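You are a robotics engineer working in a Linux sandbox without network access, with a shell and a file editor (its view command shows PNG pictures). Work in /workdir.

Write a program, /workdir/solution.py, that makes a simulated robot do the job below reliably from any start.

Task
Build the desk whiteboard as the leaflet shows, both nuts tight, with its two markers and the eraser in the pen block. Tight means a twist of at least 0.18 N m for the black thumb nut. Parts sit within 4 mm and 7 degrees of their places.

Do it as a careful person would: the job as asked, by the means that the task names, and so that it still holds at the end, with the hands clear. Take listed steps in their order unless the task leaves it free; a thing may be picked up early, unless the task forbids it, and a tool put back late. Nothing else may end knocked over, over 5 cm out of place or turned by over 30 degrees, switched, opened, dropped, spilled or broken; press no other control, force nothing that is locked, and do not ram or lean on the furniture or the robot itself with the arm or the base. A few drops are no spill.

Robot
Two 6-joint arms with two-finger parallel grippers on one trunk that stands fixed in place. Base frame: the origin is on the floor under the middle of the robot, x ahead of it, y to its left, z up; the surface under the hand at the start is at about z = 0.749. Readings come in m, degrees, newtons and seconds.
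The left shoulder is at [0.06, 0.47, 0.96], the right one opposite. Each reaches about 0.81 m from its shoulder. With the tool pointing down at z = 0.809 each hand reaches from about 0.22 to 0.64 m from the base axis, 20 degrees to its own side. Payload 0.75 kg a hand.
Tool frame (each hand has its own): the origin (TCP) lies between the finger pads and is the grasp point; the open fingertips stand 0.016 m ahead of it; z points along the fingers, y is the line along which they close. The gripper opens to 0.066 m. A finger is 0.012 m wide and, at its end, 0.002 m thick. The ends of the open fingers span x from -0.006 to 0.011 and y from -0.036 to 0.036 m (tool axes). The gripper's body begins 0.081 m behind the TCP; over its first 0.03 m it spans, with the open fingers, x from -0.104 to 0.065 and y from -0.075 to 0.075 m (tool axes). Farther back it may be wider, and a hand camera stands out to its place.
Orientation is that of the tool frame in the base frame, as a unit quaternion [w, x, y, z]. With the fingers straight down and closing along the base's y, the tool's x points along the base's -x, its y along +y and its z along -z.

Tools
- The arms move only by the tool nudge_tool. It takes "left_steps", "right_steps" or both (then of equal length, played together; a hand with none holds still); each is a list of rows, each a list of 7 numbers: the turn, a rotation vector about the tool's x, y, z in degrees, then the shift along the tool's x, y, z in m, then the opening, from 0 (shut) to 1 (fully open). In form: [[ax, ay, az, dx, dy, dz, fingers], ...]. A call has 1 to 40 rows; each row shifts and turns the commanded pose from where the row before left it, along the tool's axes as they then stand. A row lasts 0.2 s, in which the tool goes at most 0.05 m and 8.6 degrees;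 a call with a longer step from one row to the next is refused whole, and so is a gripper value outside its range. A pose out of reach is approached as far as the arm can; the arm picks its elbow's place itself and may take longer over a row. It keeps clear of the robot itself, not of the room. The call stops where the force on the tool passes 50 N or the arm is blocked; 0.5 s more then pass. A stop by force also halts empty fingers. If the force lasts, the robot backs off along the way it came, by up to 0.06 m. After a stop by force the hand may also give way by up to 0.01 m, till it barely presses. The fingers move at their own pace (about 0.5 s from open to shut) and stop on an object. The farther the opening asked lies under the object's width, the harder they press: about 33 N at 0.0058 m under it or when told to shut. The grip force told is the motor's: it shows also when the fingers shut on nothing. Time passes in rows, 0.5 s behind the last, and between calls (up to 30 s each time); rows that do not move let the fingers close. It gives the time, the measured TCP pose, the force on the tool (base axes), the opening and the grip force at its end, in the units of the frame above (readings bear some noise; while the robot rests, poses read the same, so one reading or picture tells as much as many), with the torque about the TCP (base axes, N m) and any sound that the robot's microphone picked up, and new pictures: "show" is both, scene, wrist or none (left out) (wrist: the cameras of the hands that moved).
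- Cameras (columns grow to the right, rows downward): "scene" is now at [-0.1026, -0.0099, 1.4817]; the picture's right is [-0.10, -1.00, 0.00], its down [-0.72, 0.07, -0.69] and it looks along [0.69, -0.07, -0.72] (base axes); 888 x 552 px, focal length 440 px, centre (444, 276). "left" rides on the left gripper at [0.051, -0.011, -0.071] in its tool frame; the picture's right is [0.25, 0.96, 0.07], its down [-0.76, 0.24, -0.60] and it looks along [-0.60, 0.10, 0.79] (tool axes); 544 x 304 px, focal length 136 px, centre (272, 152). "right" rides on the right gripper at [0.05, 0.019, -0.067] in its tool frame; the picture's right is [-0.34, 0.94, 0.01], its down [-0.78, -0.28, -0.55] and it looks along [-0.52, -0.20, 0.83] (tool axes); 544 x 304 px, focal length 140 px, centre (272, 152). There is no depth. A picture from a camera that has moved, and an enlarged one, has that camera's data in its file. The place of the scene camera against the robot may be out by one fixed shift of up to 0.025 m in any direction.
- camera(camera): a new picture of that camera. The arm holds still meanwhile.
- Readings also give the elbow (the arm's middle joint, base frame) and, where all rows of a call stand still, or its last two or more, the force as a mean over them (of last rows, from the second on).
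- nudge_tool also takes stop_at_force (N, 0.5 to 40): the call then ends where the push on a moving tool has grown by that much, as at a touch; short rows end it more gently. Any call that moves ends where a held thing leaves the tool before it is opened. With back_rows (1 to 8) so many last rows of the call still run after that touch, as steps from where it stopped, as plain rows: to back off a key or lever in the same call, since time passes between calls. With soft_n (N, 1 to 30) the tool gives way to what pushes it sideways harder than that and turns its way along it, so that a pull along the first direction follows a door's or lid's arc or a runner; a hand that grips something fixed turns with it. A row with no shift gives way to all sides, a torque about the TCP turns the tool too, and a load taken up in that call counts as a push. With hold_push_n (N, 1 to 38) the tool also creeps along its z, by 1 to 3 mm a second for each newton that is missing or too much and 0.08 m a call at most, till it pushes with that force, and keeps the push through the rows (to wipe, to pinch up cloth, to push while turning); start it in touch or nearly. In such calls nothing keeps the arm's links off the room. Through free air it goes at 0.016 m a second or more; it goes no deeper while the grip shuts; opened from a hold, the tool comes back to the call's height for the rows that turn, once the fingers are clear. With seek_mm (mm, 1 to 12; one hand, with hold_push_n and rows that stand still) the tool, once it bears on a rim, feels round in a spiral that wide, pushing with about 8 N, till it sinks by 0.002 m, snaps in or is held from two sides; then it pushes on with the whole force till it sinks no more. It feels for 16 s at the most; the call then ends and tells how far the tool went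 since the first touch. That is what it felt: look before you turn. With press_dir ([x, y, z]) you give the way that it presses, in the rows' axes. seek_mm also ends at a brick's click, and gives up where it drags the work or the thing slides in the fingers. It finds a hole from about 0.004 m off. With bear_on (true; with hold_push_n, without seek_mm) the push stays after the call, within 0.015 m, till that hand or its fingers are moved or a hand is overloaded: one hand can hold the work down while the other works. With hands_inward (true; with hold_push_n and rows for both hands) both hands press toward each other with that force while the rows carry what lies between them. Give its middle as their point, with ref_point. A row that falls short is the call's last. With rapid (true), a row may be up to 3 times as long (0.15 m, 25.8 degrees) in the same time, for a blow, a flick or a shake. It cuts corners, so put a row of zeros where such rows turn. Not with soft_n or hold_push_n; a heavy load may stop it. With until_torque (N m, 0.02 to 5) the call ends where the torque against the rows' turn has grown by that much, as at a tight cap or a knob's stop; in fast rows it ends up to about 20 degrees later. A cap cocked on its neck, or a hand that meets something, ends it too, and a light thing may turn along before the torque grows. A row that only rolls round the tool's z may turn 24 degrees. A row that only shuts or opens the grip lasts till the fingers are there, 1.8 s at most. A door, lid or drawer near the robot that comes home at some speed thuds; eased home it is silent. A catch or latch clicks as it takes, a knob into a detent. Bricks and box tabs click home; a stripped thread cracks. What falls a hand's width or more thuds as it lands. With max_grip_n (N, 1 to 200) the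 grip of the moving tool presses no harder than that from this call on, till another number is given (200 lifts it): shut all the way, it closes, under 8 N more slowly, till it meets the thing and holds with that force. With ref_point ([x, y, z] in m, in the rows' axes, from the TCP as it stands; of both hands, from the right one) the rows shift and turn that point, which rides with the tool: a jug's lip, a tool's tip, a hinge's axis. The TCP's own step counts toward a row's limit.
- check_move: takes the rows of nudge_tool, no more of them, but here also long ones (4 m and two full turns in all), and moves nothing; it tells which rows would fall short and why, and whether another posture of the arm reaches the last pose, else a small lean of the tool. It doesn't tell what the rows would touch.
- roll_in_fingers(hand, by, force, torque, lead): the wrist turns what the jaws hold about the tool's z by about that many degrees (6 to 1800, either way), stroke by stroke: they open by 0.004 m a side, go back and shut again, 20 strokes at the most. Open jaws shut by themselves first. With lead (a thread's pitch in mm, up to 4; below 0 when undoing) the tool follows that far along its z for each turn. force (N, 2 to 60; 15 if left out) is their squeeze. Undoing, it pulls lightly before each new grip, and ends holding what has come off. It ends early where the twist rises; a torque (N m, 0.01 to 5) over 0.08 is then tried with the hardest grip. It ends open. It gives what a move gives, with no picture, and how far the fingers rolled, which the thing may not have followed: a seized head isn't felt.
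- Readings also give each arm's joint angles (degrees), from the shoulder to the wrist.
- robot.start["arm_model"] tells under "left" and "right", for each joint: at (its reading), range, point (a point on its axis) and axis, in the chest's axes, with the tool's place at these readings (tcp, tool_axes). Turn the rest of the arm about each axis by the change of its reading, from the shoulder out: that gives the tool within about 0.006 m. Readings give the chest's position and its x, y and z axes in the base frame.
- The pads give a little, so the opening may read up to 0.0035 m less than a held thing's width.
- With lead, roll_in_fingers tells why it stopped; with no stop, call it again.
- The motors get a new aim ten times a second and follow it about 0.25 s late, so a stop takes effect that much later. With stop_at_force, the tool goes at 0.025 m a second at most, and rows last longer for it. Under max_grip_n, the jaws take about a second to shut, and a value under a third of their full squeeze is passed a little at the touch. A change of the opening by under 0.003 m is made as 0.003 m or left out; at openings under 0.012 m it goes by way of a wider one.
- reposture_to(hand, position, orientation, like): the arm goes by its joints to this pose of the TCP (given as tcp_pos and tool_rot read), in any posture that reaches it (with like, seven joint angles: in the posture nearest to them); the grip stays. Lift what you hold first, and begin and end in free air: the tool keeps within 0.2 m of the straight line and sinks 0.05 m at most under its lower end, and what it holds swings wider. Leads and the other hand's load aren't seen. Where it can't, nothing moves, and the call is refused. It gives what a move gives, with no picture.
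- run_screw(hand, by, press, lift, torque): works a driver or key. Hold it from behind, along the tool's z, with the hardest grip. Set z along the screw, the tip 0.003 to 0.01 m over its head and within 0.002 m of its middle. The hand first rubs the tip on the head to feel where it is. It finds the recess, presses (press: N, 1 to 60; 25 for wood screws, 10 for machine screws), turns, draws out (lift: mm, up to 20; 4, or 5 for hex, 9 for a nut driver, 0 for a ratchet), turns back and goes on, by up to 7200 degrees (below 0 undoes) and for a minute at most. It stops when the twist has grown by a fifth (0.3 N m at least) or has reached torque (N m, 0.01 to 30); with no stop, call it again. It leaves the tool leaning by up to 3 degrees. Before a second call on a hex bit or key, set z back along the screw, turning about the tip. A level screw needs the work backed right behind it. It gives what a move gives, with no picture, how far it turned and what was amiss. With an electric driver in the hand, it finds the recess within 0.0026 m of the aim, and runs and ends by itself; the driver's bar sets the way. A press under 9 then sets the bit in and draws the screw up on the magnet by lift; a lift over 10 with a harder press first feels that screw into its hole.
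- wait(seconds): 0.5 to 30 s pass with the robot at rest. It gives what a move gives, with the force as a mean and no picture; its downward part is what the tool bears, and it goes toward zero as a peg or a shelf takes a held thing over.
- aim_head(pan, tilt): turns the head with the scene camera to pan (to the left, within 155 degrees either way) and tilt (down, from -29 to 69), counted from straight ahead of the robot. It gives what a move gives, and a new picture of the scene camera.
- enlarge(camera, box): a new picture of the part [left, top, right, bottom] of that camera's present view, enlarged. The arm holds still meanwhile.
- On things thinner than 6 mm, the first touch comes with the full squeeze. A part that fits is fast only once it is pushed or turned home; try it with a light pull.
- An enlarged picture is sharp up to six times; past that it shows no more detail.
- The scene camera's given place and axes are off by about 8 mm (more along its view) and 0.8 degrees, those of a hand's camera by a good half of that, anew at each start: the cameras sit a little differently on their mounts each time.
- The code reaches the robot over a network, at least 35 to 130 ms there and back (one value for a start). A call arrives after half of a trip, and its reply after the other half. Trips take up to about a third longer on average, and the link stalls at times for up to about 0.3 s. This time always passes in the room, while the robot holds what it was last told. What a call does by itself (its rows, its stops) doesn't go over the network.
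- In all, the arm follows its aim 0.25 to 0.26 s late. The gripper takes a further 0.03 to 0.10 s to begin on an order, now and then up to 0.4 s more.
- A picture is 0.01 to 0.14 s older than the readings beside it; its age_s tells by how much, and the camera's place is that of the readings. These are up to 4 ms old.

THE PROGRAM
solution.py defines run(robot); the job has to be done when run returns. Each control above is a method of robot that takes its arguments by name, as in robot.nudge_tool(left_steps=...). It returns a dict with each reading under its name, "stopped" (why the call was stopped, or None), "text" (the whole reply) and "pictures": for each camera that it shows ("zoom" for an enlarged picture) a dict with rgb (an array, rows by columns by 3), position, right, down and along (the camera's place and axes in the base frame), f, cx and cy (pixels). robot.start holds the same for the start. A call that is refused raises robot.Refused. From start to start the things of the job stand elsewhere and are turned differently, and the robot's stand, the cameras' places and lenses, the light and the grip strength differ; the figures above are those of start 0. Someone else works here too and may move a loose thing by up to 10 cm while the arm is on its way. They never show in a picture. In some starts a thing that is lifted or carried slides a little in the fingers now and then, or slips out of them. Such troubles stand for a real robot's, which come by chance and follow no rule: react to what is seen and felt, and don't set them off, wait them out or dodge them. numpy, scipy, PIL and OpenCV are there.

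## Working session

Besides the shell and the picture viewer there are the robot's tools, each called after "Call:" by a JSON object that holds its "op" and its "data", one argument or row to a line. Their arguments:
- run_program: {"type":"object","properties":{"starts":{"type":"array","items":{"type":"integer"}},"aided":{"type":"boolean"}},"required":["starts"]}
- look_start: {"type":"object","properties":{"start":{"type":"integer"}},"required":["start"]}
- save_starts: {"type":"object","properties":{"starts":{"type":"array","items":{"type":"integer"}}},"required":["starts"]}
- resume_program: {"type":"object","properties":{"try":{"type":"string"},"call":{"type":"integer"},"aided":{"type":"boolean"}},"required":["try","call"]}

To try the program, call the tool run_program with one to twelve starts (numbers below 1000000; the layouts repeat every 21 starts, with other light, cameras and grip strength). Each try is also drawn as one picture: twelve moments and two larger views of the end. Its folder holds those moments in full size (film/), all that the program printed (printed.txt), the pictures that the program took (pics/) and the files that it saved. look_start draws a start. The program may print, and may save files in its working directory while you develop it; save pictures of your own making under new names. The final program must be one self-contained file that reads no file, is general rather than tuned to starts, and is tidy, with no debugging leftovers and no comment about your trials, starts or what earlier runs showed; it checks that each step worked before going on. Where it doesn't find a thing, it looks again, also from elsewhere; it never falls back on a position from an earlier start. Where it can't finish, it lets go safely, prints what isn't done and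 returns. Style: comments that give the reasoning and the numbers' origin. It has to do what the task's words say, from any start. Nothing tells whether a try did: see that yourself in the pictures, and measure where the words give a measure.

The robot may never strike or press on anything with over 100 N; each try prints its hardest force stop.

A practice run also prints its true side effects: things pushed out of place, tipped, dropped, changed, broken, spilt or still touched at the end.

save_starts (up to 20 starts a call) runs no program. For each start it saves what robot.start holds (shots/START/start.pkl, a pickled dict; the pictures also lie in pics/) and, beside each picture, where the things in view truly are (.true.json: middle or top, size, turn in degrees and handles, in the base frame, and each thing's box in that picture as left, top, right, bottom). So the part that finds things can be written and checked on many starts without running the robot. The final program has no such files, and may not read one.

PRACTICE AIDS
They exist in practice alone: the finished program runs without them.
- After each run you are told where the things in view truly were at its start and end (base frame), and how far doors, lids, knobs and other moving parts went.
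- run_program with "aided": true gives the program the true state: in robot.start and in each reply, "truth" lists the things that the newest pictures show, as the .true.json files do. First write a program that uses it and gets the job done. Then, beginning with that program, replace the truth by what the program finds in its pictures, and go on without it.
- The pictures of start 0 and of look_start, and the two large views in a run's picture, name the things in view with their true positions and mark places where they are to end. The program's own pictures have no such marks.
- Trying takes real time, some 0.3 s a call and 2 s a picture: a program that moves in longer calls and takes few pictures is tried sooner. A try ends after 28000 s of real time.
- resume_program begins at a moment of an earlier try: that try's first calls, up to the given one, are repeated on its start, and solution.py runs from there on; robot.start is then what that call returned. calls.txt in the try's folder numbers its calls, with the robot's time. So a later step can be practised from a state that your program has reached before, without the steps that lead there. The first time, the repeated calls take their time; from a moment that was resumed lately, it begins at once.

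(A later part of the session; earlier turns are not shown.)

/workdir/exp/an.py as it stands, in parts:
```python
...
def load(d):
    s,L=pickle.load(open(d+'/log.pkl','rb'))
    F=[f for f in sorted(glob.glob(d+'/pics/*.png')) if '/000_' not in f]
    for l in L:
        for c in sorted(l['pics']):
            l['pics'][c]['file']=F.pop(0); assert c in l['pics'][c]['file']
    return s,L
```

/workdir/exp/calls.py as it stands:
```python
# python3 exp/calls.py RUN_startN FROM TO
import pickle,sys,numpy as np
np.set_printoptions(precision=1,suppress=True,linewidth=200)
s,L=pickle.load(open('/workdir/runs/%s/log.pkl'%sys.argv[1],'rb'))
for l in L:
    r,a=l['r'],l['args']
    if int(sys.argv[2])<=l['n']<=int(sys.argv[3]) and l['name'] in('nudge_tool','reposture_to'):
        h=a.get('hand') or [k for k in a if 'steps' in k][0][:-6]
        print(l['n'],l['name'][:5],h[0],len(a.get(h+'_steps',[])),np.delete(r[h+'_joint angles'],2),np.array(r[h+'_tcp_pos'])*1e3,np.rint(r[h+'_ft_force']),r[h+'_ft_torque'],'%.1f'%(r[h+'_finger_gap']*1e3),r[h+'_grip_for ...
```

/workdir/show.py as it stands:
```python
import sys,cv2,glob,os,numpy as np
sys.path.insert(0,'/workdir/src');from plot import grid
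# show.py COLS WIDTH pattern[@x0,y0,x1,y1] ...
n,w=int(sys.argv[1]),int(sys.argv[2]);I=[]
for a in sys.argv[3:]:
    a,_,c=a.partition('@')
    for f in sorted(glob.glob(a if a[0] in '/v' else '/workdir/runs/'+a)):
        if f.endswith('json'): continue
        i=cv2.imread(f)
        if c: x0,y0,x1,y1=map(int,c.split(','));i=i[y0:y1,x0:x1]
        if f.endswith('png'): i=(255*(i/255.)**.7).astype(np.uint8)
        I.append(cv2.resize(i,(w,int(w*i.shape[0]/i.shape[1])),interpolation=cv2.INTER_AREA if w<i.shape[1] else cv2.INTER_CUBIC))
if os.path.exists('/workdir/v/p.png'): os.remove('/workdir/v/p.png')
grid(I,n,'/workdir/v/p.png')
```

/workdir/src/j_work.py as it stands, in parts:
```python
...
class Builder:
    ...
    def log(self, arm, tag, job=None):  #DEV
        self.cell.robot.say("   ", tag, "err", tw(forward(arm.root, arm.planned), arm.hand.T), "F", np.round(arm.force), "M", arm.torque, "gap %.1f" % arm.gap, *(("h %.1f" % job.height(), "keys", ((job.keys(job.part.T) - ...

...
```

```bash
cd /workdir
cat src/e_arm.py | sed -n 1,215p
```

```text
OPEN = 66.0
FULL, WEAK = 200, 4      # limits of the grip (N): none, and one that lets a part pivot between the fingers
# A joint sags under the arm's weight, and its friction, which grows with that load, holds it behind
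# its command. Degrees per N m, degrees, degrees per N m: fitted to commands against readings, they
# tell where the hand comes to rest to about a millimetre.
SAG = np.array([0, 0.14, 0.108, 0.48, 0.33, 4]) * DEG
STICK = np.array([0.12, 0.06, 0.33, 0.13, 0.18, 0.19]) * DEG
RUB = np.array([0, 0.091, 0.02, 0.1, 0, 0]) * DEG


def burden(q):
    """The torque of the arm's weight on each joint (N m), from a lumped mass on each long link and the hand."""
    _, fore, rolled, _, tool = links(np.eye(4), q)
    J, torque = joint_twists(np.eye(4), q), np.zeros(6)
    for kg, point, joints in ((0.8, 0.7 * fore[:3, 3], 2), (0.75, 0.35 * fore[:3, 3] + 0.65 * rolled[:3, 3], 3),
                              (0.9, apply(tool, (-8, 0, -105)), 6)):
        x, y, _ = point - tool[:3, 3]
        torque[:joints] -= 9.81e-3 * kg * (J[2] + J[3] * y - J[4] * x)[:joints]
    return torque


class Setback(Exception):
    """A step did not work; the caller may try it another way."""


class Stopped(Setback):
    """An arm's move has been cut short."""


class Arm:
    """One arm: its command, its readings and where its hand truly is."""

    def __init__(self, robot, name):
        self.robot, self.name = robot, name
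        self.side = 1 if name == "left" else -1
        self.nominal = pose((60, 470 * self.side, 960))
        self.base = self.root = self.nominal      # calibrated shoulder; the same, trimmed for the place at hand
        self.zero = np.zeros(6)                   # true joint angles less the read ones
        self.aim = self.from_readings(robot.start["arm_model"][name]["at"])
        self.wish, self.drive, self.bias = self.aim, np.zeros(6), np.zeros(6)
        self.opening, self.squeeze, self.load, self.lost_track = OPEN, FULL, None, True
        self.nudges = 0                           # calls since the command was last set by the joints
        self.way_out = None                       # a pose in free air, a straight line away from the work at hand
        self.hand, self.doubt = Body(name + " hand"), spread(10, 4)
        self.note(robot.start)
        data = robot.start["pictures"][name]
        self.mount = inverse(forward(self.nominal, self.aim)) @ camera_pose(data)
        self.camera = Camera(name, data, self.mount, self.hand)

    @property
    def q(self):
        return self.read + self.zero

    @property
    def planned(self):
        return self.wish + self.zero

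    @property
    def flip(self):
        return 1 if self.planned[4] > 0 else -1

    def from_readings(self, angles):
        return np.array(angles)[[0, 1, 3, 4, 5, 6]] * np.array([-self.side, 1, 1, -self.side, 1, -self.side]) * DEG

    def to_readings(self, q):
        angles = q / DEG * np.array([-self.side, 1, 1, -self.side, 1, -self.side])
        return np.insert(angles, 2, 0).tolist()

    def note(self, reply):
        # Joints read to 0.1 degrees (1 mm at the hand), the tool's place to 0.1 mm: use both.
        q = self.from_readings(reply[self.name + "_joint angles"])
        w, x, y, z = reply[self.name + "_tool_rot"]
        told = pose(1000 * np.array(reply[self.name + "_tcp_pos"]), Rotation.from_quat([x, y, z, w]).as_matrix())
        J, weight = joint_twists(self.nominal, q), 1 / np.r_[[0.1] * 3, [0.06 * DEG] * 3] ** 2
        miss = twist_between(forward(self.nominal, q), told)
        self.read = q + np.linalg.solve((J.T * weight) @ J + np.eye(6) / (0.04 * DEG) ** 2, J.T @ (weight * miss))
        self.gap = 1000 * reply[self.name + "_finger_gap"]
        self.force = np.array(reply[self.name + "_ft_force"])
        self.torque = np.array(reply[self.name + "_ft_torque"])
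        self.place_hand()

    def place_hand(self):
        self.hand.T = forward(self.root, self.q)

    def trim(self):
        """Take over a hand pose that pictures have corrected, for the moves close by."""
        self.root = self.hand.T @ inverse(forward(self.root, self.q)) @ self.root
        self.doubt = spread(0.6, 0.15)

    def play(self):
        """Covariance of the hand from the waist: its zero error fades as the elbow straightens from 35 degrees."""
        fade = np.clip((40 - self.q[2] / DEG) / 20, 0, 1)
        swing = joint_twists(self.root, self.q)[:, 0] * (0.05 * DEG + 0.7 * fade * abs(self.zero[0]))
        return np.outer(swing, swing)

    def lag(self):
        return norm((self.hand.T - forward(self.root, self.planned))[:3, 3])

    def posture(self, T):
        return backward(self.root, T, self.flip)

    def send(self, aims):
        """One row of nudge_tool for each aim, or more where a step is too long for one."""
        steps, last = [], self.aim
        for aim in aims:
            step = twist_between(forward(self.nominal, last), forward(self.nominal, aim))
            n = 1 + int(max(norm(step[:3]) / 49, norm(step[3:]) / (8.4 * DEG)))
            steps += [last + (aim - last) * (k + 1) / n for k in range(n)]
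            last = aim
        for first in range(0, len(steps), 40):
            path = forward(self.nominal, np.array([self.aim] + steps[first:first + 40]))
            rows = [np.r_[rotation_vector(S[:3, :3]) / DEG, S[:3, 3] / 1000, self.opening / OPEN].tolist()
                    for S in inverse(path[:-1]) @ path[1:]]
            reply = self.robot.nudge_tool(**{self.name + "_steps": rows}, max_grip_n=self.squeeze)
            self.aim, self.nudges = steps[first:first + 40][-1], self.nudges + 1
            if self.squeeze == WEAK and "left the tool" in (reply["stopped"] or ""):
                # Weak fingers are slow and lose touch with a pivoting part at times, which does no harm.
                self.command(self.aim)
            else:
                self.heed(reply)

    def command(self, aim):
        """Set the command by the joints. Rows only change it, so this is also the way to make it known."""
        T = forward(self.nominal, aim)
        x, y, z, w = Rotation.from_matrix(T[:3, :3]).as_quat().tolist()
        self.lost_track = True      # in case the move is refused
        self.heed(self.robot.reposture_to(hand=self.name, position=(T[:3, 3] / 1000).tolist(),
                                          orientation=[w, x, y, z], like=self.to_readings(aim)))
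        self.aim, self.lost_track, self.nudges = aim, False, 0

    def refresh(self):
        """The command strays from the sum of its rows by some hundredths of a degree a call: set it anew at times."""
        if self.nudges > 10:
            self.command(self.aim)

    def command_any(self, postures):
        """Go to the first of these postures that the robot finds a way to."""
        for q in postures:
            try:
                self.command(self.aim_for(q))
                return q
            except self.robot.Refused:
                self.robot.say("    refused", q / DEG)  #DEV
                continue
        raise Setback(f"the {self.name} wrist does not turn over")

    def heed(self, reply):
        self.note(reply)
        if reply["stopped"]:
            self.aim = self.wish = self.read
            self.lost_track = True
            if self.way_out is None:
                self.way_out = up(back(self.hand.T, 30), 30)
            raise Stopped(f"the {self.name} arm was stopped: {reply['stopped']}")

    def relax(self):
        """Command the posture that the arm has, so that it presses on nothing."""
        self.bias, self.drive, self.wish = np.zeros(6), np.zeros(6), self.read
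        self.command(self.aim_for(self.q))

    def aim_for(self, q):
        """The command that brings the joints to q next, against friction and sag."""
        wish = q - self.zero
        self.drive = np.clip(self.drive + (wish - self.wish) / (0.1 * DEG), -1, 1)
        self.wish = wish
        load = burden(wish)
        return wish + (STICK + RUB * np.abs(load)) * self.drive - SAG * load - self.bias

    def follow(self, postures, learn=0.0, opening=None):
        """Go through these postures, one a row, once the fingers have that opening.

        In free air, learn a share of what is missed at the end."""
        pause, self.opening = ([], self.opening) if opening is None else ([self.aim], opening)
        self.send(pause + [self.aim_for(q) for q in postures])
        self.bias = np.clip(self.bias + learn * (self.read - self.wish), -1.2 * DEG, 1.2 * DEG)

    def leg(self, a, b, pace):
        """Postures along a straight leg in joint space; pace 1 is a row's limit."""
        t = np.linspace(0, 1, 41)
        T = forward(self.root, a + t[:, None] * (b - a))
        step = twist_between(T[:-1], T[1:])
        rows = np.maximum(np.linalg.norm(step[:, :3], axis=1) / 47, np.linalg.norm(step[:, 3:], axis=1) / (8 * DEG))
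        rows = np.r_[0, np.cumsum(np.maximum(rows, np.abs(b - a).max() / 40 / (14 * DEG)))]
        return [a + s * (b - a) for s in np.interp(eased(rows[-1] / pace) * rows[-1], rows, t)]

    def line(self, goal, step=8.0, start=None):
        """Postures along a straight line of the tool, at about so many mm a row."""
        start = forward(self.root, self.planned) if start is None else start
        way = twist_between(start, goal)
        rows = max(norm(way[:3]) + 200 * norm(way[3:]), effort(self.posture(goal) - self.posture(start)) / 2) / step
        postures = [self.posture(twisted(start, s * way)) for s in eased(rows)]
        if np.abs(np.diff([self.posture(start)] + postures, axis=0)).max() > 25 * DEG:
            raise Setback(f"the {self.name} arm can't follow a straight line here")
        return postures

    def arrive(self, goal, onward, good, tries=5):
        """Come to rest at a pose, as if on the way onward from there, till good() holds.

        A short correction only makes the joints stick and jump. So each of them is drawn back a
        little and brought in the same way again, which repeats to about 0.6 mm."""
        q = self.posture(goal)
        run = q - self.posture(shifted(goal, -onward))
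        run = np.copysign(np.maximum(np.abs(run), 0.22 * DEG), run)
        for n in range(tries):
            self.follow([q - k * run for k in (0.7, 1, 1, 0.55, 0.2, 0)], 0.35)
            self.robot.say("    arrive", tw(goal, self.hand.T), "bias", self.bias / DEG)  #DEV
            if good():
                return True
        return False

    def travel(self, corners, pace):
        # Rows leave the posture to the arm, which may choose another one where the wrist passes
        # straight (the two rolls then share an axis). That stretch is made by the joints.
```

```bash
cd /workdir; python3 exp/calls.py 037_start124 50 66; python3 exp/calls.py 037_start123 350 360; grep -n "!!" runs/037_start123/out.txt | cut -c1-260 | head
```

```text
50 nudge r 10 [ 24.7  11.3 103.4   0.3  65.1  59.5] [ 414.8 -305.8  917.6] [2. 1. 5.] [-0.12, 0.19, 0.0] 65.9 0.0
53 nudge r 10 [ 50.9  48.3  50.7 -17.8  77.9  32.1] [467.5 -63.8 877.7] [-14. -17.  -2.] [0.24, -0.01, 0.02] 65.9 0.1
56 nudge r 22 [ -1.1  50.7  41.6  26.3  96.1 108.1] [ 602.8 -392.1  915.1] [ 8.  0. -4.] [-0.13, -0.23, -0.1] 65.9 0.0
60 nudge l 2 [-12.8 -19.9  99.7   3.1  73.9 125.4] [ 391.4  534.7 1136.5] [ 3. -0. -4.] [0.15, -0.25, 0.05] 65.9 0.1
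61 repos r 0 [ -1.1  50.7  41.6  26.3  96.  108.1] [ 603.1 -391.9  915.2] [14. -1.  1.] [0.06, 0.21, 0.08] 65.9 0.0
62 nudge r 4 [ -1.1  49.3  41.8  26.3  96.  108. ] [ 603.2 -392.3  926.6] [23. -1. -1.] [0.04, 0.17, 0.08] 65.9 0.1
63 nudge r 11 [-14.7 -20.3 100.    6.8  75.9 107.6] [ 384.2 -531.5 1135. ] [ 8. -2.  6.] [0.16, 0.23, 0.07] 65.9 0.1
64 nudge l 16 [38.  23.9 85.   1.8 58.1 99.4] [454.7 154.9 919. ] [ 1. -0.  5.] [0.16, 0.17, -0.01] 65.9 0.1
355 nudge r 29 [ 57.8  20.3 104.7 -48.5 -13.4  -8.5] [340.7  41.5 962.1] [ 1.  2. -2.] [0.26, 0.06, 0.12] 12.7 30.9
357 nudge l 2 [-13.1 -19.9  99.7   2.4  76.4  10.9] [ 383.   536.8 1132.7] [9. 2. 5.] [0.05, -0.16, -0.01] 27.6 0.0
358 repos r 0 [ 57.8  20.3 104.7 -49.3 -13.4  -7.7] [340.3  41.4 961.6] [-0.  1. -1.] [0.09, 0.04, -0.03] 12.7 31.1
359 nudge r 2 [ 57.8  20.3 104.7 -49.1 -13.4  -7.8] [340.4  41.4 961.7] [1. 2. 0.] [-0.07, -0.02, 0.03] 12.7 30.8
360 nudge r 23 [ -11.2  -20.   100.6 -150.4  -76.3   -8.5] [ 396.1 -438.9 1152.2] [ 1.  0. -8.] [0.06, -0.27, -0.17] 12.7 31.0
```

```bash
cd /workdir; sed -n 215,250p src/e_arm.py; sed -n 182,245p src/d_kinematics.py; awk '/^\[5[3-9] /' runs/037_start124/out.txt | cut -c1-200; awk '/^\[35[3-6] /' runs/037_start123/out.txt | cut -c1-200; grep -n -i "refus" runs/037_start123/calls.txt | cut -c1-300 | head -4; ls runs/037_start124/pics | grep "^0*5[5-9]_\|^0*6[0-2]_" | grep png
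```

```text
        # straight (the two rolls then share an axis). That stretch is made by the joints.
        rows = []
        for a, b in zip(corners, corners[1:]):
            if a[4] * b[4] < 0:
                before, *beyond = (a + np.clip((k * np.sign(b[4]) * DEG - a[4]) / (b[4] - a[4]), 0, 1) * (b - a)
                                   for k in (-12, 12, 18, 9, 25))
                self.follow(rows + self.leg(a, before, pace))
                rows, a = [], self.command_any(beyond)
            rows += self.leg(a, b, pace)
        self.follow(rows, 0.3)

    def grip(self, opening):
        self.opening, self.squeeze = float(np.clip(opening, 0, OPEN)), FULL
        self.send([self.aim] * 2)


def effort(step):
    """How far the busiest joint alone would move the fingers in this step.

    The joints trail their commands by different times. So where they work against each other, the
    fingers stray from their way by up to a quarter of a row's effort."""
    return (np.abs(step) * LEVER * (1, 1, 1, 1, 1, 0.7)).max(-1)


def gently(postures):
    """The way through these postures, from the first one, in rows with an effort of 15 mm."""
    rows = np.r_[0, np.cumsum(effort(np.diff(postures, axis=0)))] / 15
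    return np.column_stack([np.interp(eased(rows[-1]) * rows[-1], rows, joint) for joint in postures.T])


def eased(rows):
    """Shares of a way for about that many rows at full speed, with a soft start and end."""
    n = int(math.ceil(rows + 1.2))
    speed = np.minimum(1, np.minimum(np.arange(n) + 1, n - np.arange(n)) / 2.5)
    return np.cumsum(speed) / speed.sum()
    """Distance of the gripper's body and its load from the arm's own forearm and upper arm."""
    upper, fore, rolled, _, tool = links(np.eye(4), q)
    room = 30.0
    for frame, hulls in ((upper, ARM_HULLS[0]), (fore, ARM_HULLS[1]), (rolled, grown(ARM_HULLS[2], -12))):
        T = inverse(frame) @ tool
        sets = [placed(T, PALM[[0, 2, 3]])] + ([placed(T @ load.local, grown(load.shape.hulls, 8))] if load else [])
        room = np.minimum(room, clearance(joined(sets), placed(np.eye(4), hulls)))
    return room


def surroundings(scale):
    """Keep-out boxes in the foot's frame: desk, leaning leaflet, desk things behind and left, cabinet."""
    return spans((-600, 900, -900, 1200, -200, -BOARD * scale), (135, 500, -150, 360, -10, 25),
                 (150, 500, -150, 360, 0, 70), (175, 500, -150, 360, 0, 140), (215, 500, -150, 360, 0, 280),
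                 (260, 600, -900, 1200, 0, 170), (-300, 600, 440, 1200, -10, 30), (-250, 600, -1200, -510, -10, 130),
                 (470, 600, -1200, 1200, 0, 900))


# The robot's own deck, the turrets of the arms and the mast of the head (base frame).
TRUNK = spans((-300, 182, -650, 650, 740, 838), (-40, 150, 385, 555, 830, 990), (-40, 150, -555, -385, 830, 990),
              (-300, 0, -120, 120, 830, 1600))


def route(start, goal, free, exits, tries=250):
    """Joint-space corners from start to goal, or None.

    free(a, b) tells whether a straight leg is clear; exits(q) suggests first steps away from an end."""
    if free(start, goal):
        return [start, goal]
    trees = [([start], [0]), ([goal], [0])]

    def nearest(tree, q):
        return int(np.argmin((((np.array(tree[0]) - q) * LEVER) ** 2).sum(1)))

    def branch(tree, k):
        return [tree[0][k]] + (branch(tree, tree[1][k]) if k else [])

    first = [exits(start), exits(goal)]
    for n in range(tries):
        this, other = trees[n % 2], trees[1 - n % 2]
        # The clutter is on the desk, so aim mostly at postures with the shoulder drawn back and up.
        aim = start + RANDOM.uniform(-0.1, 1.1) * (goal - start)
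        aim += RANDOM.normal(size=6) * np.array([15, 10, 15, 25, 20, 25]) * DEG * (0.5 + n / 100)
        aim[1] -= RANDOM.uniform(0, 45) * DEG
        k = nearest(this, np.clip(aim, LOW + 0.1, HIGH - 0.1))
        step = np.clip(aim, LOW + 0.1, HIGH - 0.1) - this[0][k]
        q = this[0][k] + step * min(1, RANDOM.uniform(60, 400) / norm(step * LEVER))
        if n // 2 < len(first[n % 2]):
            q = first[n % 2][n // 2]
            k = nearest(this, q)
        if ease(q) < 3 or not free(this[0][k], q):
            continue
        this[0].append(q)
        this[1].append(k)
        j = nearest(other, q)
        if free(q, other[0][j]):
            path = branch(this, len(this[0]) - 1)[::-1] + branch(other, j)
            path = path[::-1] if n % 2 else path
            short = [0]
            while short[-1] < len(path) - 1:
                short.append(next(k for k in range(len(path) - 1, short[-1], -1)
                                  if k == short[-1] + 1 or free(path[short[-1]], path[k])))
            return [path[k] for k in short]
    return None
[55 t99 w155 c28]   fit sight sup 0.74 416 [ 3.95  3.43 -1.17 -0.07  0.31  0.16]
[58 t105 w162 c29]   fit sight sup 0.80 438 [-2.03  3.01  2.53 -0.52 -0.22  0.18]
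[58 t105 w162 c29] SETBACK the right hand is caught on something go:1394 < tour:1460 < get_bearings:2924 < <lambda>:2934 < persist:2902
[354 t490 w651 c96]     usual 0.81 270 rare 0.81 270 merit 55.2 55.2 [-0.17 -0.   -0.01  0.    0.02  0.01]
[354 t490 w652 c96]   fit survey held sup 0.76 468 rail 0.81 270 trim[-0.24  0.   -0.3   0.09  0.08  0.12]
[354 t490 w652 c96]     slid [-0.25 -0.54 -0.22  1.41  0.02  0.69] least 0.73
[354 t490 w652 c96]   build right 3.1 end [8.   0.61] [  54.   33.   96. -136.   50. -123.]
[355 t497 w659 c96]     refused [ 57.33  19.   103.93 -80.16  12.   -62.89]
[355 t497 w660 c96]     refused [ 57.34  18.67 103.82 -88.13  18.   -75.33]
[355 t497 w660 c96]     refused [ 57.33  19.17 103.98 -76.17   9.   -56.68]
[355 t497 w660 c96]     refused [ 57.35  18.29 103.69 -97.42  25.   -89.83]
[355 t497 w660 c96] SETBACK the right wrist does not turn over command_any:1037 < travel:1112 < go:1424 < bring:2687 < build_in:2811 < step:2830 < <lambda>:2939 < persist:2902
056_left.png
057_zoom.png
061_right.png
062_zoom.png
```

```bash
cd /workdir; cat exp/hook.py | cut -c1-220; python3 - <<'E'
import pickle,numpy as np
np.set_printoptions(precision=2,suppress=True,linewidth=200)
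s,L=pickle.load(open('/workdir/runs/037_start124/log.pkl','rb'))
l=[l for l in L if l['n']==56][0]
print(l['extra'], l['r'].get('text','')[:300], l['dt'])
print(np.array(l['args']['right_steps'])[-6:]*[1,1,1,1e3,1e3,1e3,1])
E
```

```text
_made=made
def made(recipe,scale):
    s=_made(recipe,scale);s.key=(recipe.__name__,float(scale));return s
_pinit=Picture.__init__
def _pi(self,data,camera): _pinit(self,data,camera);self.meta={a:b for a,b in data.items() if a!='rgb'}
Picture.__init__=_pi
_SH={}
def _dump(R,obj,path):
    class P(pickle.Pickler):
        def persistent_id(_,o):
            if o is R: return 'robot'
            if isinstance(o,Shape) and hasattr(o,'key'): return o.key
            n=getattr(o,'__name__',None) if callable(o) else None
            if isinstance(n,str) and globals().get(n) is o and getattr(o,'__module__',None)==Body.__module__: return n
    P(open(path,'wb')).dump(obj)
def _load(R,path):
    class U(pickle.Unpickler):
        def persistent_load(_,n):
            if isinstance(n,tuple):
                if n not in _SH: _SH[n]=made(globals()[n[0]],n[1])
                return _SH[n]
            return R if n=='robot' else globals()[n]
    return U(open(path,'rb')).load()
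def _cp(s,b,tag): _dump(s,b,'state_%s_%d.pkl'%(tag.replace(' ','_'),s.base+len(s.log)));s.save()
def _rs(s,path): s.base=int(path.split('_')[-1][:-4]);return _load(s,path)
Logged.checkpoint=_cp;Logged.restore=_rs
_survey0=Cell.survey;_still0=Cell.still_pictures;_ARGS=[None]
def _survey1(self,priors,views,mishap=None):
    _ARGS[0]=(priors,mishap)
    try: return _survey0(self,priors,views,mishap)
    finally: _ARGS[0]=None
def _still1(self,views):
    pics=_still0(self,views);R=self.robot
    if isinstance(R,Logged):
        os.makedirs('case',exist_ok=True);_dump(R,(self,_ARGS[0],[(p.camera,p.meta) for p in pics]),'case/%04d_%s.pkl'%(R.base+len(R.log),R.tag if _ARGS[0] else 'inspect'))
    return pics
Cell.survey=_survey1;Cell.still_pictures=_still1
_ga=Logged.__getattr__
def _ga1(s,name):
    f=_ga(s,name)
    def call(**k):
        r=f(**k)
        for c in sorted(r.get('pictures',{})): r['pictures'][c]['k']=s.__dict__.setdefault('np',0);s.np+=1
        return r
    return call
Logged.__getattr__=_ga1
{} t: 104.7
left_tcp_pos: [0.3935, 0.5344, 1.1373]
left_tool_rot: [-0.104, 0.911, -0.341, 0.208]
left_ft_force: [7.6, 0.7, 3.9]
left_ft_torque: [-0.03, -0.3, 0.01]
left_finger_gap: 0.0659
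left_grip_force: 0.0
left_joint angles: [-12.6, -19.8, 0.0, 99.7, 3.1, 73.4, 126.1]
left_elbow: [0.0153, 0.4601, 1. 2.944667339324951
[[ -0.17   2.41   6.19 -16.05  -0.6   -8.58   1.  ]
 [ -0.1    2.46   6.17 -15.79   0.62  -9.62   1.  ]
 [ -0.03   2.51   6.14 -15.42   1.77 -10.67   1.  ]
 [  0.06   2.56   6.1  -14.93   2.85 -11.73   1.  ]
 [  0.11   2.09   4.86 -11.44   3.11 -10.21   1.  ]
 [  0.08   1.06   2.42  -5.47   1.88  -5.42   1.  ]]
```

```bash
cd /workdir; awk '/===== left post/{p=1} /===== right post/{p=0} p' runs/037_start124/out.txt | grep -v "fit \|mates\|usual\|crept\|arrive" | sed 's/ M \[[^]]*\]//' | cut -c1-170 | awk 'NR>8' | head -75
```

```text
[116 t179 w247 c38]     shut on 17.7 err [ 0.98  0.55 -0.71 -0.12  0.42  0.42] F [8. 0. 4.] gap 16.6
[117 t182 w250 c38]     lifted err [ 0.45  0.3  -0.98  0.22  0.11  0.14] F [ 2. -0. -7.] gap 16.6
[120 t183 w256 c39]     slid [ 9.18  0.59  9.92 -0.24  1.93 -0.07] least 0.29
[123 t185 w260 c40]     slid [18.02  0.66 14.47 -0.46  1.95 -0.06] least 0.60
[123 t185 w260 c40]   build left 2.9 end [0. 0.] [-51.  52.  45.  58.  47. -73.]
[129 t198 w274 c40]     slid [ 1.73 -0.01  0.48 -0.78  2.44 -1.94] least 0.58
[130 t200 w276 c40]     near err [-1.52 -1.83  2.26 -0.33  0.05 -0.31] F [ 0. -2.  4.] gap 16.6 h 37.8 keys [-1.38 -2.86 -0.  ]
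[133 t202 w279 c41]     slid [ 0.12 -0.05  0.02 -0.12 -0.03 -0.07] least 0.64
[134 t204 w281 c41]     entry err [ 0.85 -0.    0.92  0.24  0.11  0.17] F [ 3. -3.  3.] gap 16.6 h 29.4 keys [0.53 0.68 0.  ]
[135 t206 w284 c41]     to 16 err [ 0.44 -1.45 10.3   0.21 -0.84 -0.31] F [-0.  0.  8.] gap 16.6 h 26.1 keys [ 2.55 -0.78  0.  ]
[136 t210 w291 c41]     wiggle err [ 1.08  0.33  4.3  -0.13 -0.41 -0.03] F [ 15. -19.  -3.] gap 16.6 h 26.5 keys [2.07 0.21 0.  ]
[138 t215 w301 c41]     wiggle err [-0.06 -0.54  4.31 -0.22 -0.45 -0.09] F [ 14. -19.  -3.] gap 16.6 h 26.5 keys [ 1.14 -0.99  0.  ]
[140 t220 w311 c41]     wiggle err [-0.29 -0.94  4.72 -0.27 -0.26 -0.08] F [ 16. -19.  -3.] gap 16.6 h 26.8 keys [ 0.5  -1.58  0.  ]
[144 t224 w316 c41]     foot [-0.25 -0.14 -0.04] [ 0.02 -0.07 -0.05] 0.83
[147 t226 w319 c41]     slid [ 0.99 -0.17 -0.35 -1.01  0.42 -0.48] least 0.60
[148 t228 w321 c41]     near err [ 0.96  1.1  -1.38  0.09 -0.05 -0.14] F [-3.  4.  3.] gap 16.6 h 34.2 keys [0.94 1.39 0.  ]
[151 t229 w324 c42]     slid [ 0.16 -0.02 -0.07 -0.07  0.05 -0.01] least 0.69
[156 t239 w332 c42]     entry err [-0.26 -0.08  1.72 -0.26 -0.24  0.11] F [ 1. -2.  3.] gap 16.6 h 30.3 keys [ 0.4  -0.65  0.  ]
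[157 t241 w334 c42]     to 16 err [-0.16 -2.58  9.58 -0.04 -0.78 -0.65] F [-0. -0.  7.] gap 16.6 h 25.3 keys [ 2.   -2.66  0.  ]
[158 t245 w342 c42]     wiggle err [-0.21 -0.71  4.25 -0.14  0.   -0.13] F [ 14. -19.  -4.] gap 16.6 h 25.6 keys [-0.11 -1.09  0.  ]
[160 t250 w352 c42]     wiggle err [-0.41 -2.    4.46 -0.11 -0.03 -0.25] F [ 14. -19.  -4.] gap 16.6 h 25.5 keys [-0.11 -2.35  0.  ]
[162 t256 w362 c42]     wiggle err [-1.06 -1.12  4.2  -0.2  -0.01 -0.3 ] F [ 14. -19.  -3.] gap 16.6 h 25.3 keys [-0.88 -1.77 -0.  ]
[166 t259 w368 c42]     foot [ 0.01 -0.02  0.01] [ 0.03 -0.09 -0.04] 0.84
[169 t261 w371 c42]     slid [ 0.68 -0.08 -0.14 -0.46 -0.24 -0.3 ] least 0.70
[170 t263 w372 c42]     near err [-0.73 -1.09  0.75  0.   -0.18 -0.14] F [ 1. -2.  3.] gap 16.6 h 36.3 keys [-0.19 -1.14  0.  ]
[173 t264 w375 c43]     slid [ 0.11 -0.01 -0.04 -0.03 -0.01 -0.01] least 0.70
[176 t270 w379 c43]     entry err [ 0.12 -0.54 -1.84  0.14  0.22 -0.15] F [-4.  3.  2.] gap 16.6 h 26.6 keys [-0.4  -0.27  0.  ]
[177 t272 w382 c43]     to 16 err [-0.36 -2.3   8.83  0.   -0.77 -0.51] F [0. 0. 7.] gap 16.6 h 24.5 keys [ 1.75 -2.25  0.  ]
[178 t276 w389 c43]     wiggle err [-0.71 -0.61  4.23 -0.17 -0.27 -0.2 ] F [ 13. -16.  -5.] gap 16.6 h 24.8 keys [ 0.04 -1.07  0.  ]
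[180 t281 w399 c43]     wiggle err [-0.97 -2.11  4.23 -0.4  -0.44 -0.04] F [ 15. -19.  -4.] gap 16.6 h 24.9 keys [ 0.42 -3.08  0.  ]
[182 t287 w410 c43]     wiggle err [-1.02 -1.17  4.15 -0.54 -0.57 -0.25] F [ 14. -18.  -4.] gap 16.6 h 24.7 keys [ 0.63 -2.51  0.  ]
[186 t290 w416 c43]     foot [ 0.02  0.   -0.  ] [ 0.05 -0.09 -0.04] 0.84
[189 t292 w418 c43]     slid [ 0.41 -0.06 -0.08 -0.24  0.05 -0.05] least 0.71
Setback: the post does not go in
[189 t292 w418 c43] SETBACK the post does not go in lower:2561 < insert:2577 < bring:2695 < build_in:2811 < step:2830 < <lambda>:2939 < persist:2902
[201 t304 w434 c44]     foot [0.29 0.11 0.03] [ 0.34  0.02 -0.01] 0.72
[201 t304 w435 c44]   build left 2.8 end [0. 0.] [-50.  49.  51.  63.  42. -76.]
[205 t314 w444 c45]     slid [ 0.35 -0.06 -0.14 -0.15  0.03 -0.02] least 0.71
[206 t317 w446 c45]     near err [-0.73 -0.32 -0.14 -0.11 -0.14 -0.25] F [ 1. -2.  4.] gap 16.6 h 35.4 keys [-0.33 -0.68  0.  ]
[209 t318 w449 c45]     slid [ 0.05 -0.01 -0.04 -0.   -0.   -0.  ] least 0.71
[211 t322 w453 c45]     entry err [ 0.39  0.53  1.02 -0.03 -0.09 -0.03] F [-1. -2.  4.] gap 16.6 h 29.6 keys [ 0.57  0.52 -0.  ]
[212 t324 w455 c45]     to 16 err [-0.12 -1.86  8.01  0.2  -0.91 -0.6 ] F [-6.  6.  7.] gap 16.6 h 23.7 keys [ 2.25 -1.28  0.  ]
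[213 t328 w463 c45]     wiggle err [ 1.11 -0.65  4.42 -0.13 -0.34 -0.3 ] F [ 14. -19.  -4.] gap 16.6 h 24.2 keys [ 2.03 -0.83  0.  ]
[215 t333 w473 c45]     wiggle err [-0.35 -1.81  4.18 -0.17 -0.3  -0.35] F [ 14. -19.  -3.] gap 16.6 h 24.2 keys [ 0.59 -2.27  0.  ]
[217 t338 w484 c45]     wiggle err [ 0.58 -1.98  4.5  -0.22 -0.12 -0.02] F [ 15. -19.  -3.] gap 16.6 h 24.4 keys [ 1.13 -2.42  0.  ]
[221 t342 w490 c45]     foot [-0.27 -0.1  -0.04] [ 0.07 -0.08 -0.05] 0.84
[224 t344 w493 c46]     slid [ 0.16 -0.01 -0.02 -0.08 -0.08 -0.02] least 0.71
[225 t346 w494 c46]     near err [-1.39 -1.   -2.    0.11  0.24 -0.32] F [ 3. -4.  3.] gap 16.6 h 33.5 keys [-1.92 -1.    0.  ]
[228 t347 w497 c46]     slid [ 0.04 -0.   -0.02 -0.    0.03  0.  ] least 0.70
[232 t355 w503 c46]     entry err [-0.54 -0.44  1.54 -0.07  0.08  0.02] F [ 2. -3.  4.] gap 16.6 h 30.1 keys [-0.68 -0.67  0.  ]
[233 t357 w505 c46]     to 16 err [-0.02 -2.4   8.04  0.11 -0.72 -0.41] F [-3.  3.  8.] gap 16.6 h 23.7 keys [ 1.96 -2.05  0.  ]
[234 t361 w513 c46]     wiggle err [-0.72 -2.36  4.21  0.05 -0.22 -0.25] F [ 8. -9. -4.] gap 16.6 h 24.0 keys [ 0.05 -2.3   0.  ]
[236 t366 w522 c46]     wiggle err [-0.15 -1.88  4.17 -0.23 -0.18  0.08] F [ 15. -19.  -5.] gap 16.6 h 23.9 keys [ 0.53 -2.4   0.  ]
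[238 t372 w533 c46]     wiggle err [ 0.3  -1.88  4.19 -0.54 -0.45 -0.1 ] F [ 14. -19.  -3.] gap 16.6 h 24.1 keys [ 1.73 -3.09  0.  ]
[242 t375 w539 c46]     foot [ 0.02 -0.01  0.  ] [ 0.09 -0.09 -0.05] 0.84
[245 t377 w541 c47]     slid [ 0.05 -0.02 -0.1  -0.06  0.4   0.04] least 0.70
[246 t379 w543 c47]     near err [-0.57 -1.58  0.58 -0.27 -0.11 -0.18] F [ 1. -3.  4.] gap 16.6 h 36.1 keys [-0.09 -2.3   0.  ]
[252 t382 w547 c47]     slid [ 0.04  0.01 -0.04  0.    0.06  0.  ] least 0.71
[253 t384 w549 c47]     entry err [ 0.18 -0.68  0.2   0.03  0.1   0.2 ] F [ 2. -1.  4.] gap 16.6 h 28.7 keys [-0.01 -0.56  0.  ]
[254 t386 w551 c47]     to 16 err [ 0.02 -2.9   7.96  0.21 -0.84 -0.43] F [ 2. -5.  8.] gap 16.6 h 23.7 keys [ 2.3  -2.27  0.  ]
[255 t390 w559 c47]     wiggle err [-0.38 -2.17  4.17 -0.11 -0.32 -0.29] F [ 14. -18.  -2.] gap 16.6 h 23.9 keys [ 0.64 -2.44  0.  ]
[257 t395 w571 c47]     wiggle err [ 0.44 -2.84  4.34 -0.21 -0.42 -0.41] F [ 14. -18.  -2.] gap 16.6 h 24.0 keys [ 1.79 -3.28  0.  ]
[259 t400 w583 c47]     wiggle err [-0.09 -1.87  4.2  -0.17 -0.45 -0.16] F [ 15. -18.  -3.] gap 16.6 h 23.9 keys [ 1.25 -2.22  0.  ]
[263 t404 w590 c47]     foot [ 0.03  0.02 -0.01] [ 0.12 -0.07 -0.06] 0.84
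[266 t405 w593 c48]     slid [-0.09 -0.01  0.03  0.01 -0.49 -0.08] least 0.69
Setback: the post does not go in
[266 t405 w593 c48] SETBACK the post does not go in lower:2561 < insert:2577 < bring:2695 < step:2832 < <lambda>:2939 < persist:2902
[269 t409 w597 c48]     spot [-198.11  114.76    0.  ] 8.9
[269 t409 w597 c48]   aside post 8.9 [   0.      0.      1.   -198.11  114.76    0.  ]
[269 t409 w597 c48]   build left inf end [0. 0.] [0. 0. 0. 0. 0. 0.]
[269 t409 w600 c51]   hand over [ 0.   10.94 73.04] z [-0.   -0.97  0.26] y [-1.  0.  0.] [[-68.0, 22.0, 91.0, 125.0, 42.0, 22.0], [44.0, 5.0, 69.0, 10.0, 61.0, 10.0]]
[274 t422 w613 c51]     slid [-3.74  0.92  2.56  3.5  -1.6   2.12] least 0.83
[277 t432 w623 c51]     pre err [ 0.52 -0.35 -0.48 -0.07  0.2   0.14] F [-10.  -7.  -9.] gap 33.0
[281 t434 w628 c52]     slid [-0.02  0.05  0.02  0.31 -0.09  0.06] least 0.78
[282 t436 w630 c52]     near err [-0.22 -0.24  1.33 -0.07 -0.18  0.03] F [-7. -6. -5.] gap 33.0
```

```bash
cd /workdir; python3 show.py 2 800 '037_start124/fit/0120*' '037_start124/fit/0123*' '037_start124/fit/0133*' '037_start124/fit/0252*'
```

```text
(no output)
```

View /workdir/v/p.png

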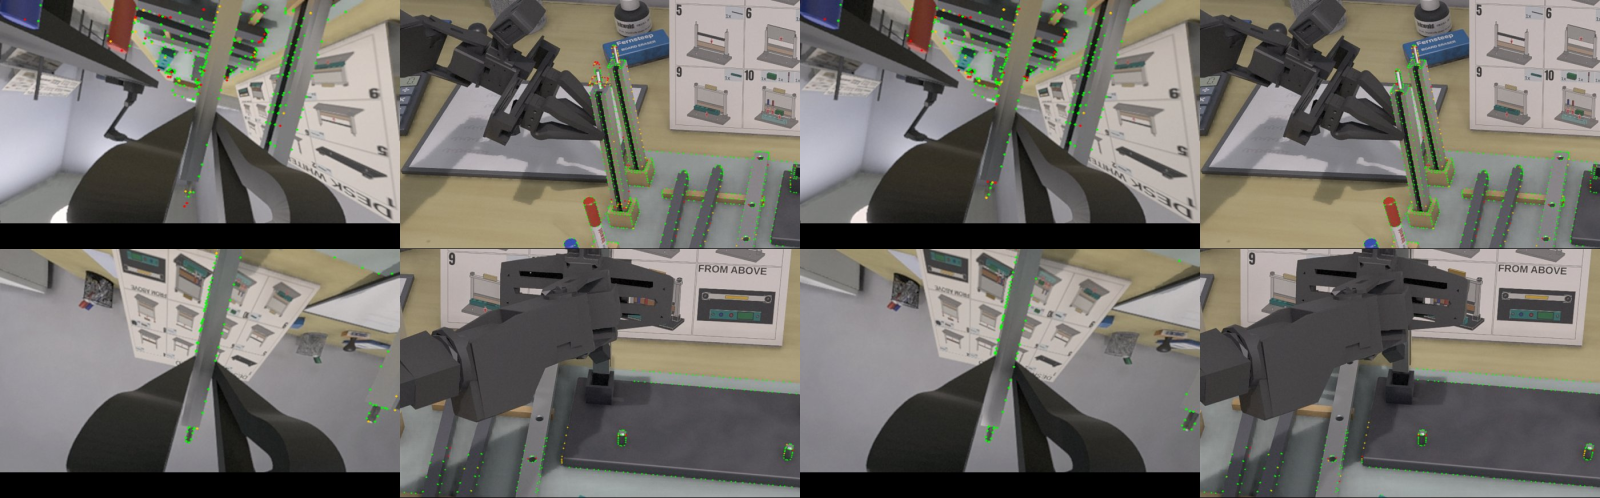

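```bash
cd /workdir; awk '/===== left nut/{p=1} /===== right nut/{p=0} p' runs/037_start124/out.txt | grep "turns\|swing\|SETBACK\|seated \[" | sed 's/ M \[[^]]*\]//; s/ F \[[^]]*\]//; s/ w[0-9]* c[0-9]*//' | awk '/turns/{if(n++%4)next} {print}' | cut -c1-150; echo; awk '/===== right nut/{p=1} /===== block/{p=0} p' runs/037_start124/out.txt | grep -v "fit \|usual\|crept\|arrive\|turns\|spot" | sed 's/ M \[[^]]*\]//; s/ F \[[^]]*\]//; s/ w[0-9]* c[0-9]*//; s/err \[[^]]*\]//' | cut -c1-130 | head -90
```

```text
[1183 t1597]   seated [-0.12 -0.11 -0.04 -0.11  0.41 -0.  ] h -0.0 sup 0 least 1.00
[1183 t1597]   swing left 72 lean 90 [-56.  47.  68. -72. -56.  59.]
[1193 t1620]     turns 9 sq 17 h -0.3 twist 0.000 err [ 0.78 -0.6  -1.14  0.    0.14 -0.  ] gap 40.7
[1209 t1704]     turns 9 sq 17 h -0.9 twist -0.010 err [ 0.03 -0.74 -1.66 -0.22  0.14  0.03] gap 24.1
[1231 t1792]     turns 9 sq 17 h -1.5 twist 0.010 err [-0.14  0.17 -0.14 -0.17 -0.01 -0.17] gap 24.6
[1247 t1877]     turns 9 sq 17 h -2.3 twist 0.010 err [ 0.01 -0.82 -0.15 -0.44 -0.15  0.06] gap 24.1
[1269 t1965]     turns 9 sq 17 h -2.9 twist -0.030 err [-0.29 -0.94 -0.25 -0.24 -0.17  0.12] gap 24.6
[1291 t2053]     turns 9 sq 17 h -4.0 twist -0.040 err [-0.01 -0.86  0.95 -0.12  0.04  0.27] gap 24.1
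[1307 t2137]     turns 9 sq 17 h -4.8 twist 0.010 err [ 1.23 -1.9  -0.23  0.16  0.55  0.19] gap 24.8
[1329 t2226]     turns 9 sq 17 h -5.0 twist 0.120 err [1.99 4.13 1.45 0.13 0.1  0.55] gap 23.9
[1345 t2283]     turns 9 sq 17 h -6.1 twist 0.010 err [ 0.81 -1.17 -0.08 -0.11 -0.19  0.08] gap 24.4
[1361 t2369]     turns 9 sq 17 h -5.0 twist 0.060 err [ 0.12 -0.75 -0.34  0.07 -0.19 -0.02] gap 24.6
[1374 t2413] SETBACK the left arm was stopped: stopped in row 36 (left hand): the held thing left the tool; the commanded pose is now the measured one
[1390 t2426]   seated [-0.46 -0.65 -4.5   0.18  0.51 -0.  ] h -4.5 sup 0 least 1.00
[1390 t2426]   swing left 56 lean 60 [-51.  42.  52.  49.  46. -62.]
[1407 t2473]     turns 4 sq 17 h -5.0 twist 0.000 err [-0.4  -0.46  0.44  0.22 -0.23 -0.21] gap 40.5
[1415 t2520]     turns 4 sq 27 h -5.0 twist 0.140 err [-0.36 -1.62 -0.87 -0.03  0.25 -0.05] gap 24.4
[1425 t2548] SETBACK the left arm was stopped: stopped in row 30 (left hand): the held thing left the tool; the commanded pose is now the measured one
[1444 t2560]   seated [-0.54 -0.64 -4.51  0.17  0.32 -0.  ] h -4.5 sup 0 least 1.00
[1444 t2560]   swing left 40 lean 60 [-47.  38.  58.  42.  34. -51.]
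[1459 t2596]     turns 4 sq 17 h -5.0 twist 0.000 err [-0.41  0.51 -0.68  0.    0.13  0.28] gap 40.5
[1467 t2634]     turns 4 sq 42 h -5.0 twist 0.240 err [-0.52 -0.38 -0.09 -0.43  0.51  0.5 ] gap 24.1
[1485 t2670]   seated [-0.39 -0.7   0.35 -0.2   0.33 -0.01] h -4.7 sup 0 least 1.00

[1485 t2670] ===== right nut
[1491 t2670]     foot [ 0.48  0.02 -0.03] [ 9.07 -0.11 -3.8 ] 0.70
[1497 t2678]   plan nut direct 3.3 take 1.3 build [ inf 0.89] best 3.3 right [-0.   -0.   10.31] z [ 0.26 -0.   -0.97] y [-0.  1. 
[1497 t2678]   plan nut direct 3.3 take 1.3 build [ inf 0.89] best 3.3 right [-0.   -0.   10.31] z [ 0.26 -0.   -0.97] y [-0.  1. 
[1498 t2682]     pre  gap 40.9
[1502 t2684]     moved [-0.1   0.47  0.32  1.03 -1.63 -0.12] least 0.70
[1503 t2686]     near  gap 40.9
[1504 t2687]     at  gap 40.9
[1505 t2688]     shut on 25.5  gap 24.4
[1506 t2690]     lifted  gap 24.4
[1509 t2692]     slid [-0.91  1.27  0.82 -0.18 -0.09  0.05] least 0.70
[1509 t2692]   build right 1.8 end [0. 0.] [24. 38. 37. -1. 90.  3.]
[1518 t2700]     slid [-0.08  0.02  0.2   0.02 -0.02  0.  ] least 0.79
[1518 t2700]     mates [-0.    0.    0.   -0.14  0.05 -0.02] [ 0.08  0.24 -0.    0.   -0.    0.02]
[1519 t2703]     near  gap 24.4 h 14.7 keys [2.29 3.05 0.  ]
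[1523 t2704]     slid [-0.   -0.02 -0.04 -0.01 -0.06  0.  ] least 0.80
[1523 t2704]     mates [ 0.    0.    0.   -0.02 -0.04 -0.01] [-0.06  0.04 -0.    0.    0.   -0.03]
[1528 t2714]     entry  gap 24.4 h 12.8 keys [3.09 1.88 0.  ]
[1529 t2716]     to 0  gap 24.4 h 6.6 keys [3.23 2.36 0.  ]
[1530 t2720]     wiggle  gap 24.4 h 6.4 keys [1.46 1.78 0.  ]
[1532 t2725]     wiggle  gap 23.7 h 5.0 keys [1.64 0.49 0.  ]
[1534 t2730]     wiggle  gap 23.7 h 7.3 keys [1.58 1.24 0.  ]
[1538 t2734]     foot [-0.5   0.05  0.02] [ 8.58 -0.06 -3.78] 0.79
[1542 t2735]     slid [ 0.03  0.    0.13 -0.05  0.47  0.02] least 0.79
[1542 t2735]     mates [ 0.   -0.   -0.    0.13  0.2  -0.01] [ 0.33 -0.22  0.   -0.   -0.    0.18]
[1543 t2738]     near  gap 23.7 h 20.1 keys [ 2.68  3.39 -0.  ]
[1551 t2741]     slid [ 0.02  0.02 -0.05  0.01  0.01 -0.  ] least 0.79
[1551 t2741]     mates [ 0.    0.    0.    0.   -0.03 -0.04] [-0.05 -0.   -0.   -0.   -0.   -0.02]
[1556 t2751]     entry  gap 23.7 h 14.6 keys [3.41 2.45 0.  ]
[1557 t2753]     to 0  gap 23.7 h 6.9 keys [4.68 2.62 0.  ]
[1558 t2757]     wiggle  gap 23.7 h 10.3 keys [2.31 0.97 0.  ]
[1560 t2762]     wiggle  gap 23.7 h 11.1 keys [4.8  2.81 0.  ]
[1562 t2767]     wiggle  gap 23.7 h 7.4 keys [3.07 2.99 0.  ]
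[1566 t2771]     foot [ 0.   -0.02  0.01] [ 8.58 -0.08 -3.77] 0.79
[1570 t2773]     slid [-0.01 -0.   -0.02  0.08  0.6  -0.  ] least 0.79
[1570 t2773]     mates [ 0.    0.    0.   -0.08 -0.06 -0.18] [-0.1   0.14 -0.   -0.    0.   -0.06]
[1571 t2775]     near  gap 23.7 h 19.4 keys [3.29 3.03 0.  ]
[1575 t2777]     slid [-0.02 -0.    0.05  0.02 -0.05 -0.  ] least 0.73
[1575 t2777]     mates [ 0.    0.    0.    0.01 -0.01 -0.14] [-0.02 -0.01 -0.   -0.    0.   -0.01]
[1580 t2787]     entry  gap 23.7 h 12.1 keys [3.19 2.89 0.  ]
[1581 t2788]     to 0  gap 23.7 h 6.9 keys [3.4  3.16 0.  ]
[1582 t2792]     wiggle  gap 23.7 h 8.6 keys [2.52 1.13 0.  ]
[1584 t2798]     wiggle  gap 23.7 h 7.6 keys [2.5  2.81 0.  ]
[1586 t2803]     wiggle  gap 23.7 h 7.4 keys [3.86 2.26 0.  ]
[1590 t2806]     foot [ 0.    0.02 -0.  ] [ 8.58 -0.05 -3.77] 0.80
[1594 t2808]     slid [-0.07 -0.05  0.03  0.12  0.42 -0.01] least 0.75
[1594 t2808]     mates [ 0.    0.   -0.   -0.04  0.04 -0.13] [ 0.06  0.06 -0.    0.   -0.    0.03]
Setback: the nut does not go in
[1594 t2808] SETBACK the nut does not go in lower:2561 < insert:2577 < bring:2695 < build_in:2811 < step:2830 < <lambda>:2939 < pe
[1606 t2818]     foot [ 0.53 -0.05 -0.04] [ 9.11 -0.1  -3.81] 0.71
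[1606 t2818]   build right 1.3 end [0. 0.] [24. 37. 40. -1. 87.  4.]
[1611 t2825]     slid [ 0.87  0.03  2.18 -0.12  0.14  0.02] least 0.80
[1611 t2825]     mates [ 0.   -0.    0.    0.04  0.02  0.08] [ 0.04 -0.06  0.    0.   -0.    0.02]
[1612 t2828]     near  gap 23.7 h 16.9 keys [0.11 0.17 0.  ]
[1616 t2830]     slid [ 0.    0.01  0.   -0.01 -0.11  0.  ] least 0.81
[1616 t2830]     mates [ 0.    0.    0.   -0.05 -0.05  0.01] [-0.08  0.08 -0.   -0.    0.   -0.04]
[1617 t2832]     entry  gap 23.7 h 10.8 keys [ 0.37 -0.29  0.  ]
[1618 t2834]     to 0  gap 23.7 h 0.0 keys [ 0.06 -0.14  0.  ]
[1622 t2836]     slid [ 0.02 -0.   -0.02 -0.04  0.03  0.01] least 0.81
[1622 t2836]     mates [ 0.    0.    0.   -0.    0.05  0.53] [0.08 0.   0.   0.   0.   0.04]
[1622 t2836]     inside?  gap 23.7 h 0.1 keys [-0.18 -0.26  0.  ]
[1623 t2838]     pressed  gap 23.7 h 0.1 keys [1.01 0.11 0.  ]
[1624 t2839]     open  gap 32.8
[1627 t2844]     foot [-0.53  0.05  0.05] [ 8.58 -0.05 -3.76] 0.79
[1635 t2847]     evident 0.88 0.78 colour 0.99
[1635 t2847]   seated [-0.2  -0.21  0.12  0.12  0.51  0.  ] h 0.1 sup 0 least 1.00
[1635 t2847]   swing right 64 lean 15 [ 20.  40.  34.   9.  95. -37.]
[1767 t3173]     foot [ 0.01  0.02 -0.03] [ 8.59 -0.04 -3.79] 0.79
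[1771 t3175]     evident 0.86 0.75 colour 0.99
[1771 t3175]   seated [-0.19 -0.21 -0.08  0.15  0.47  0.  ] h -5.1 sup 0 least 1.00
```

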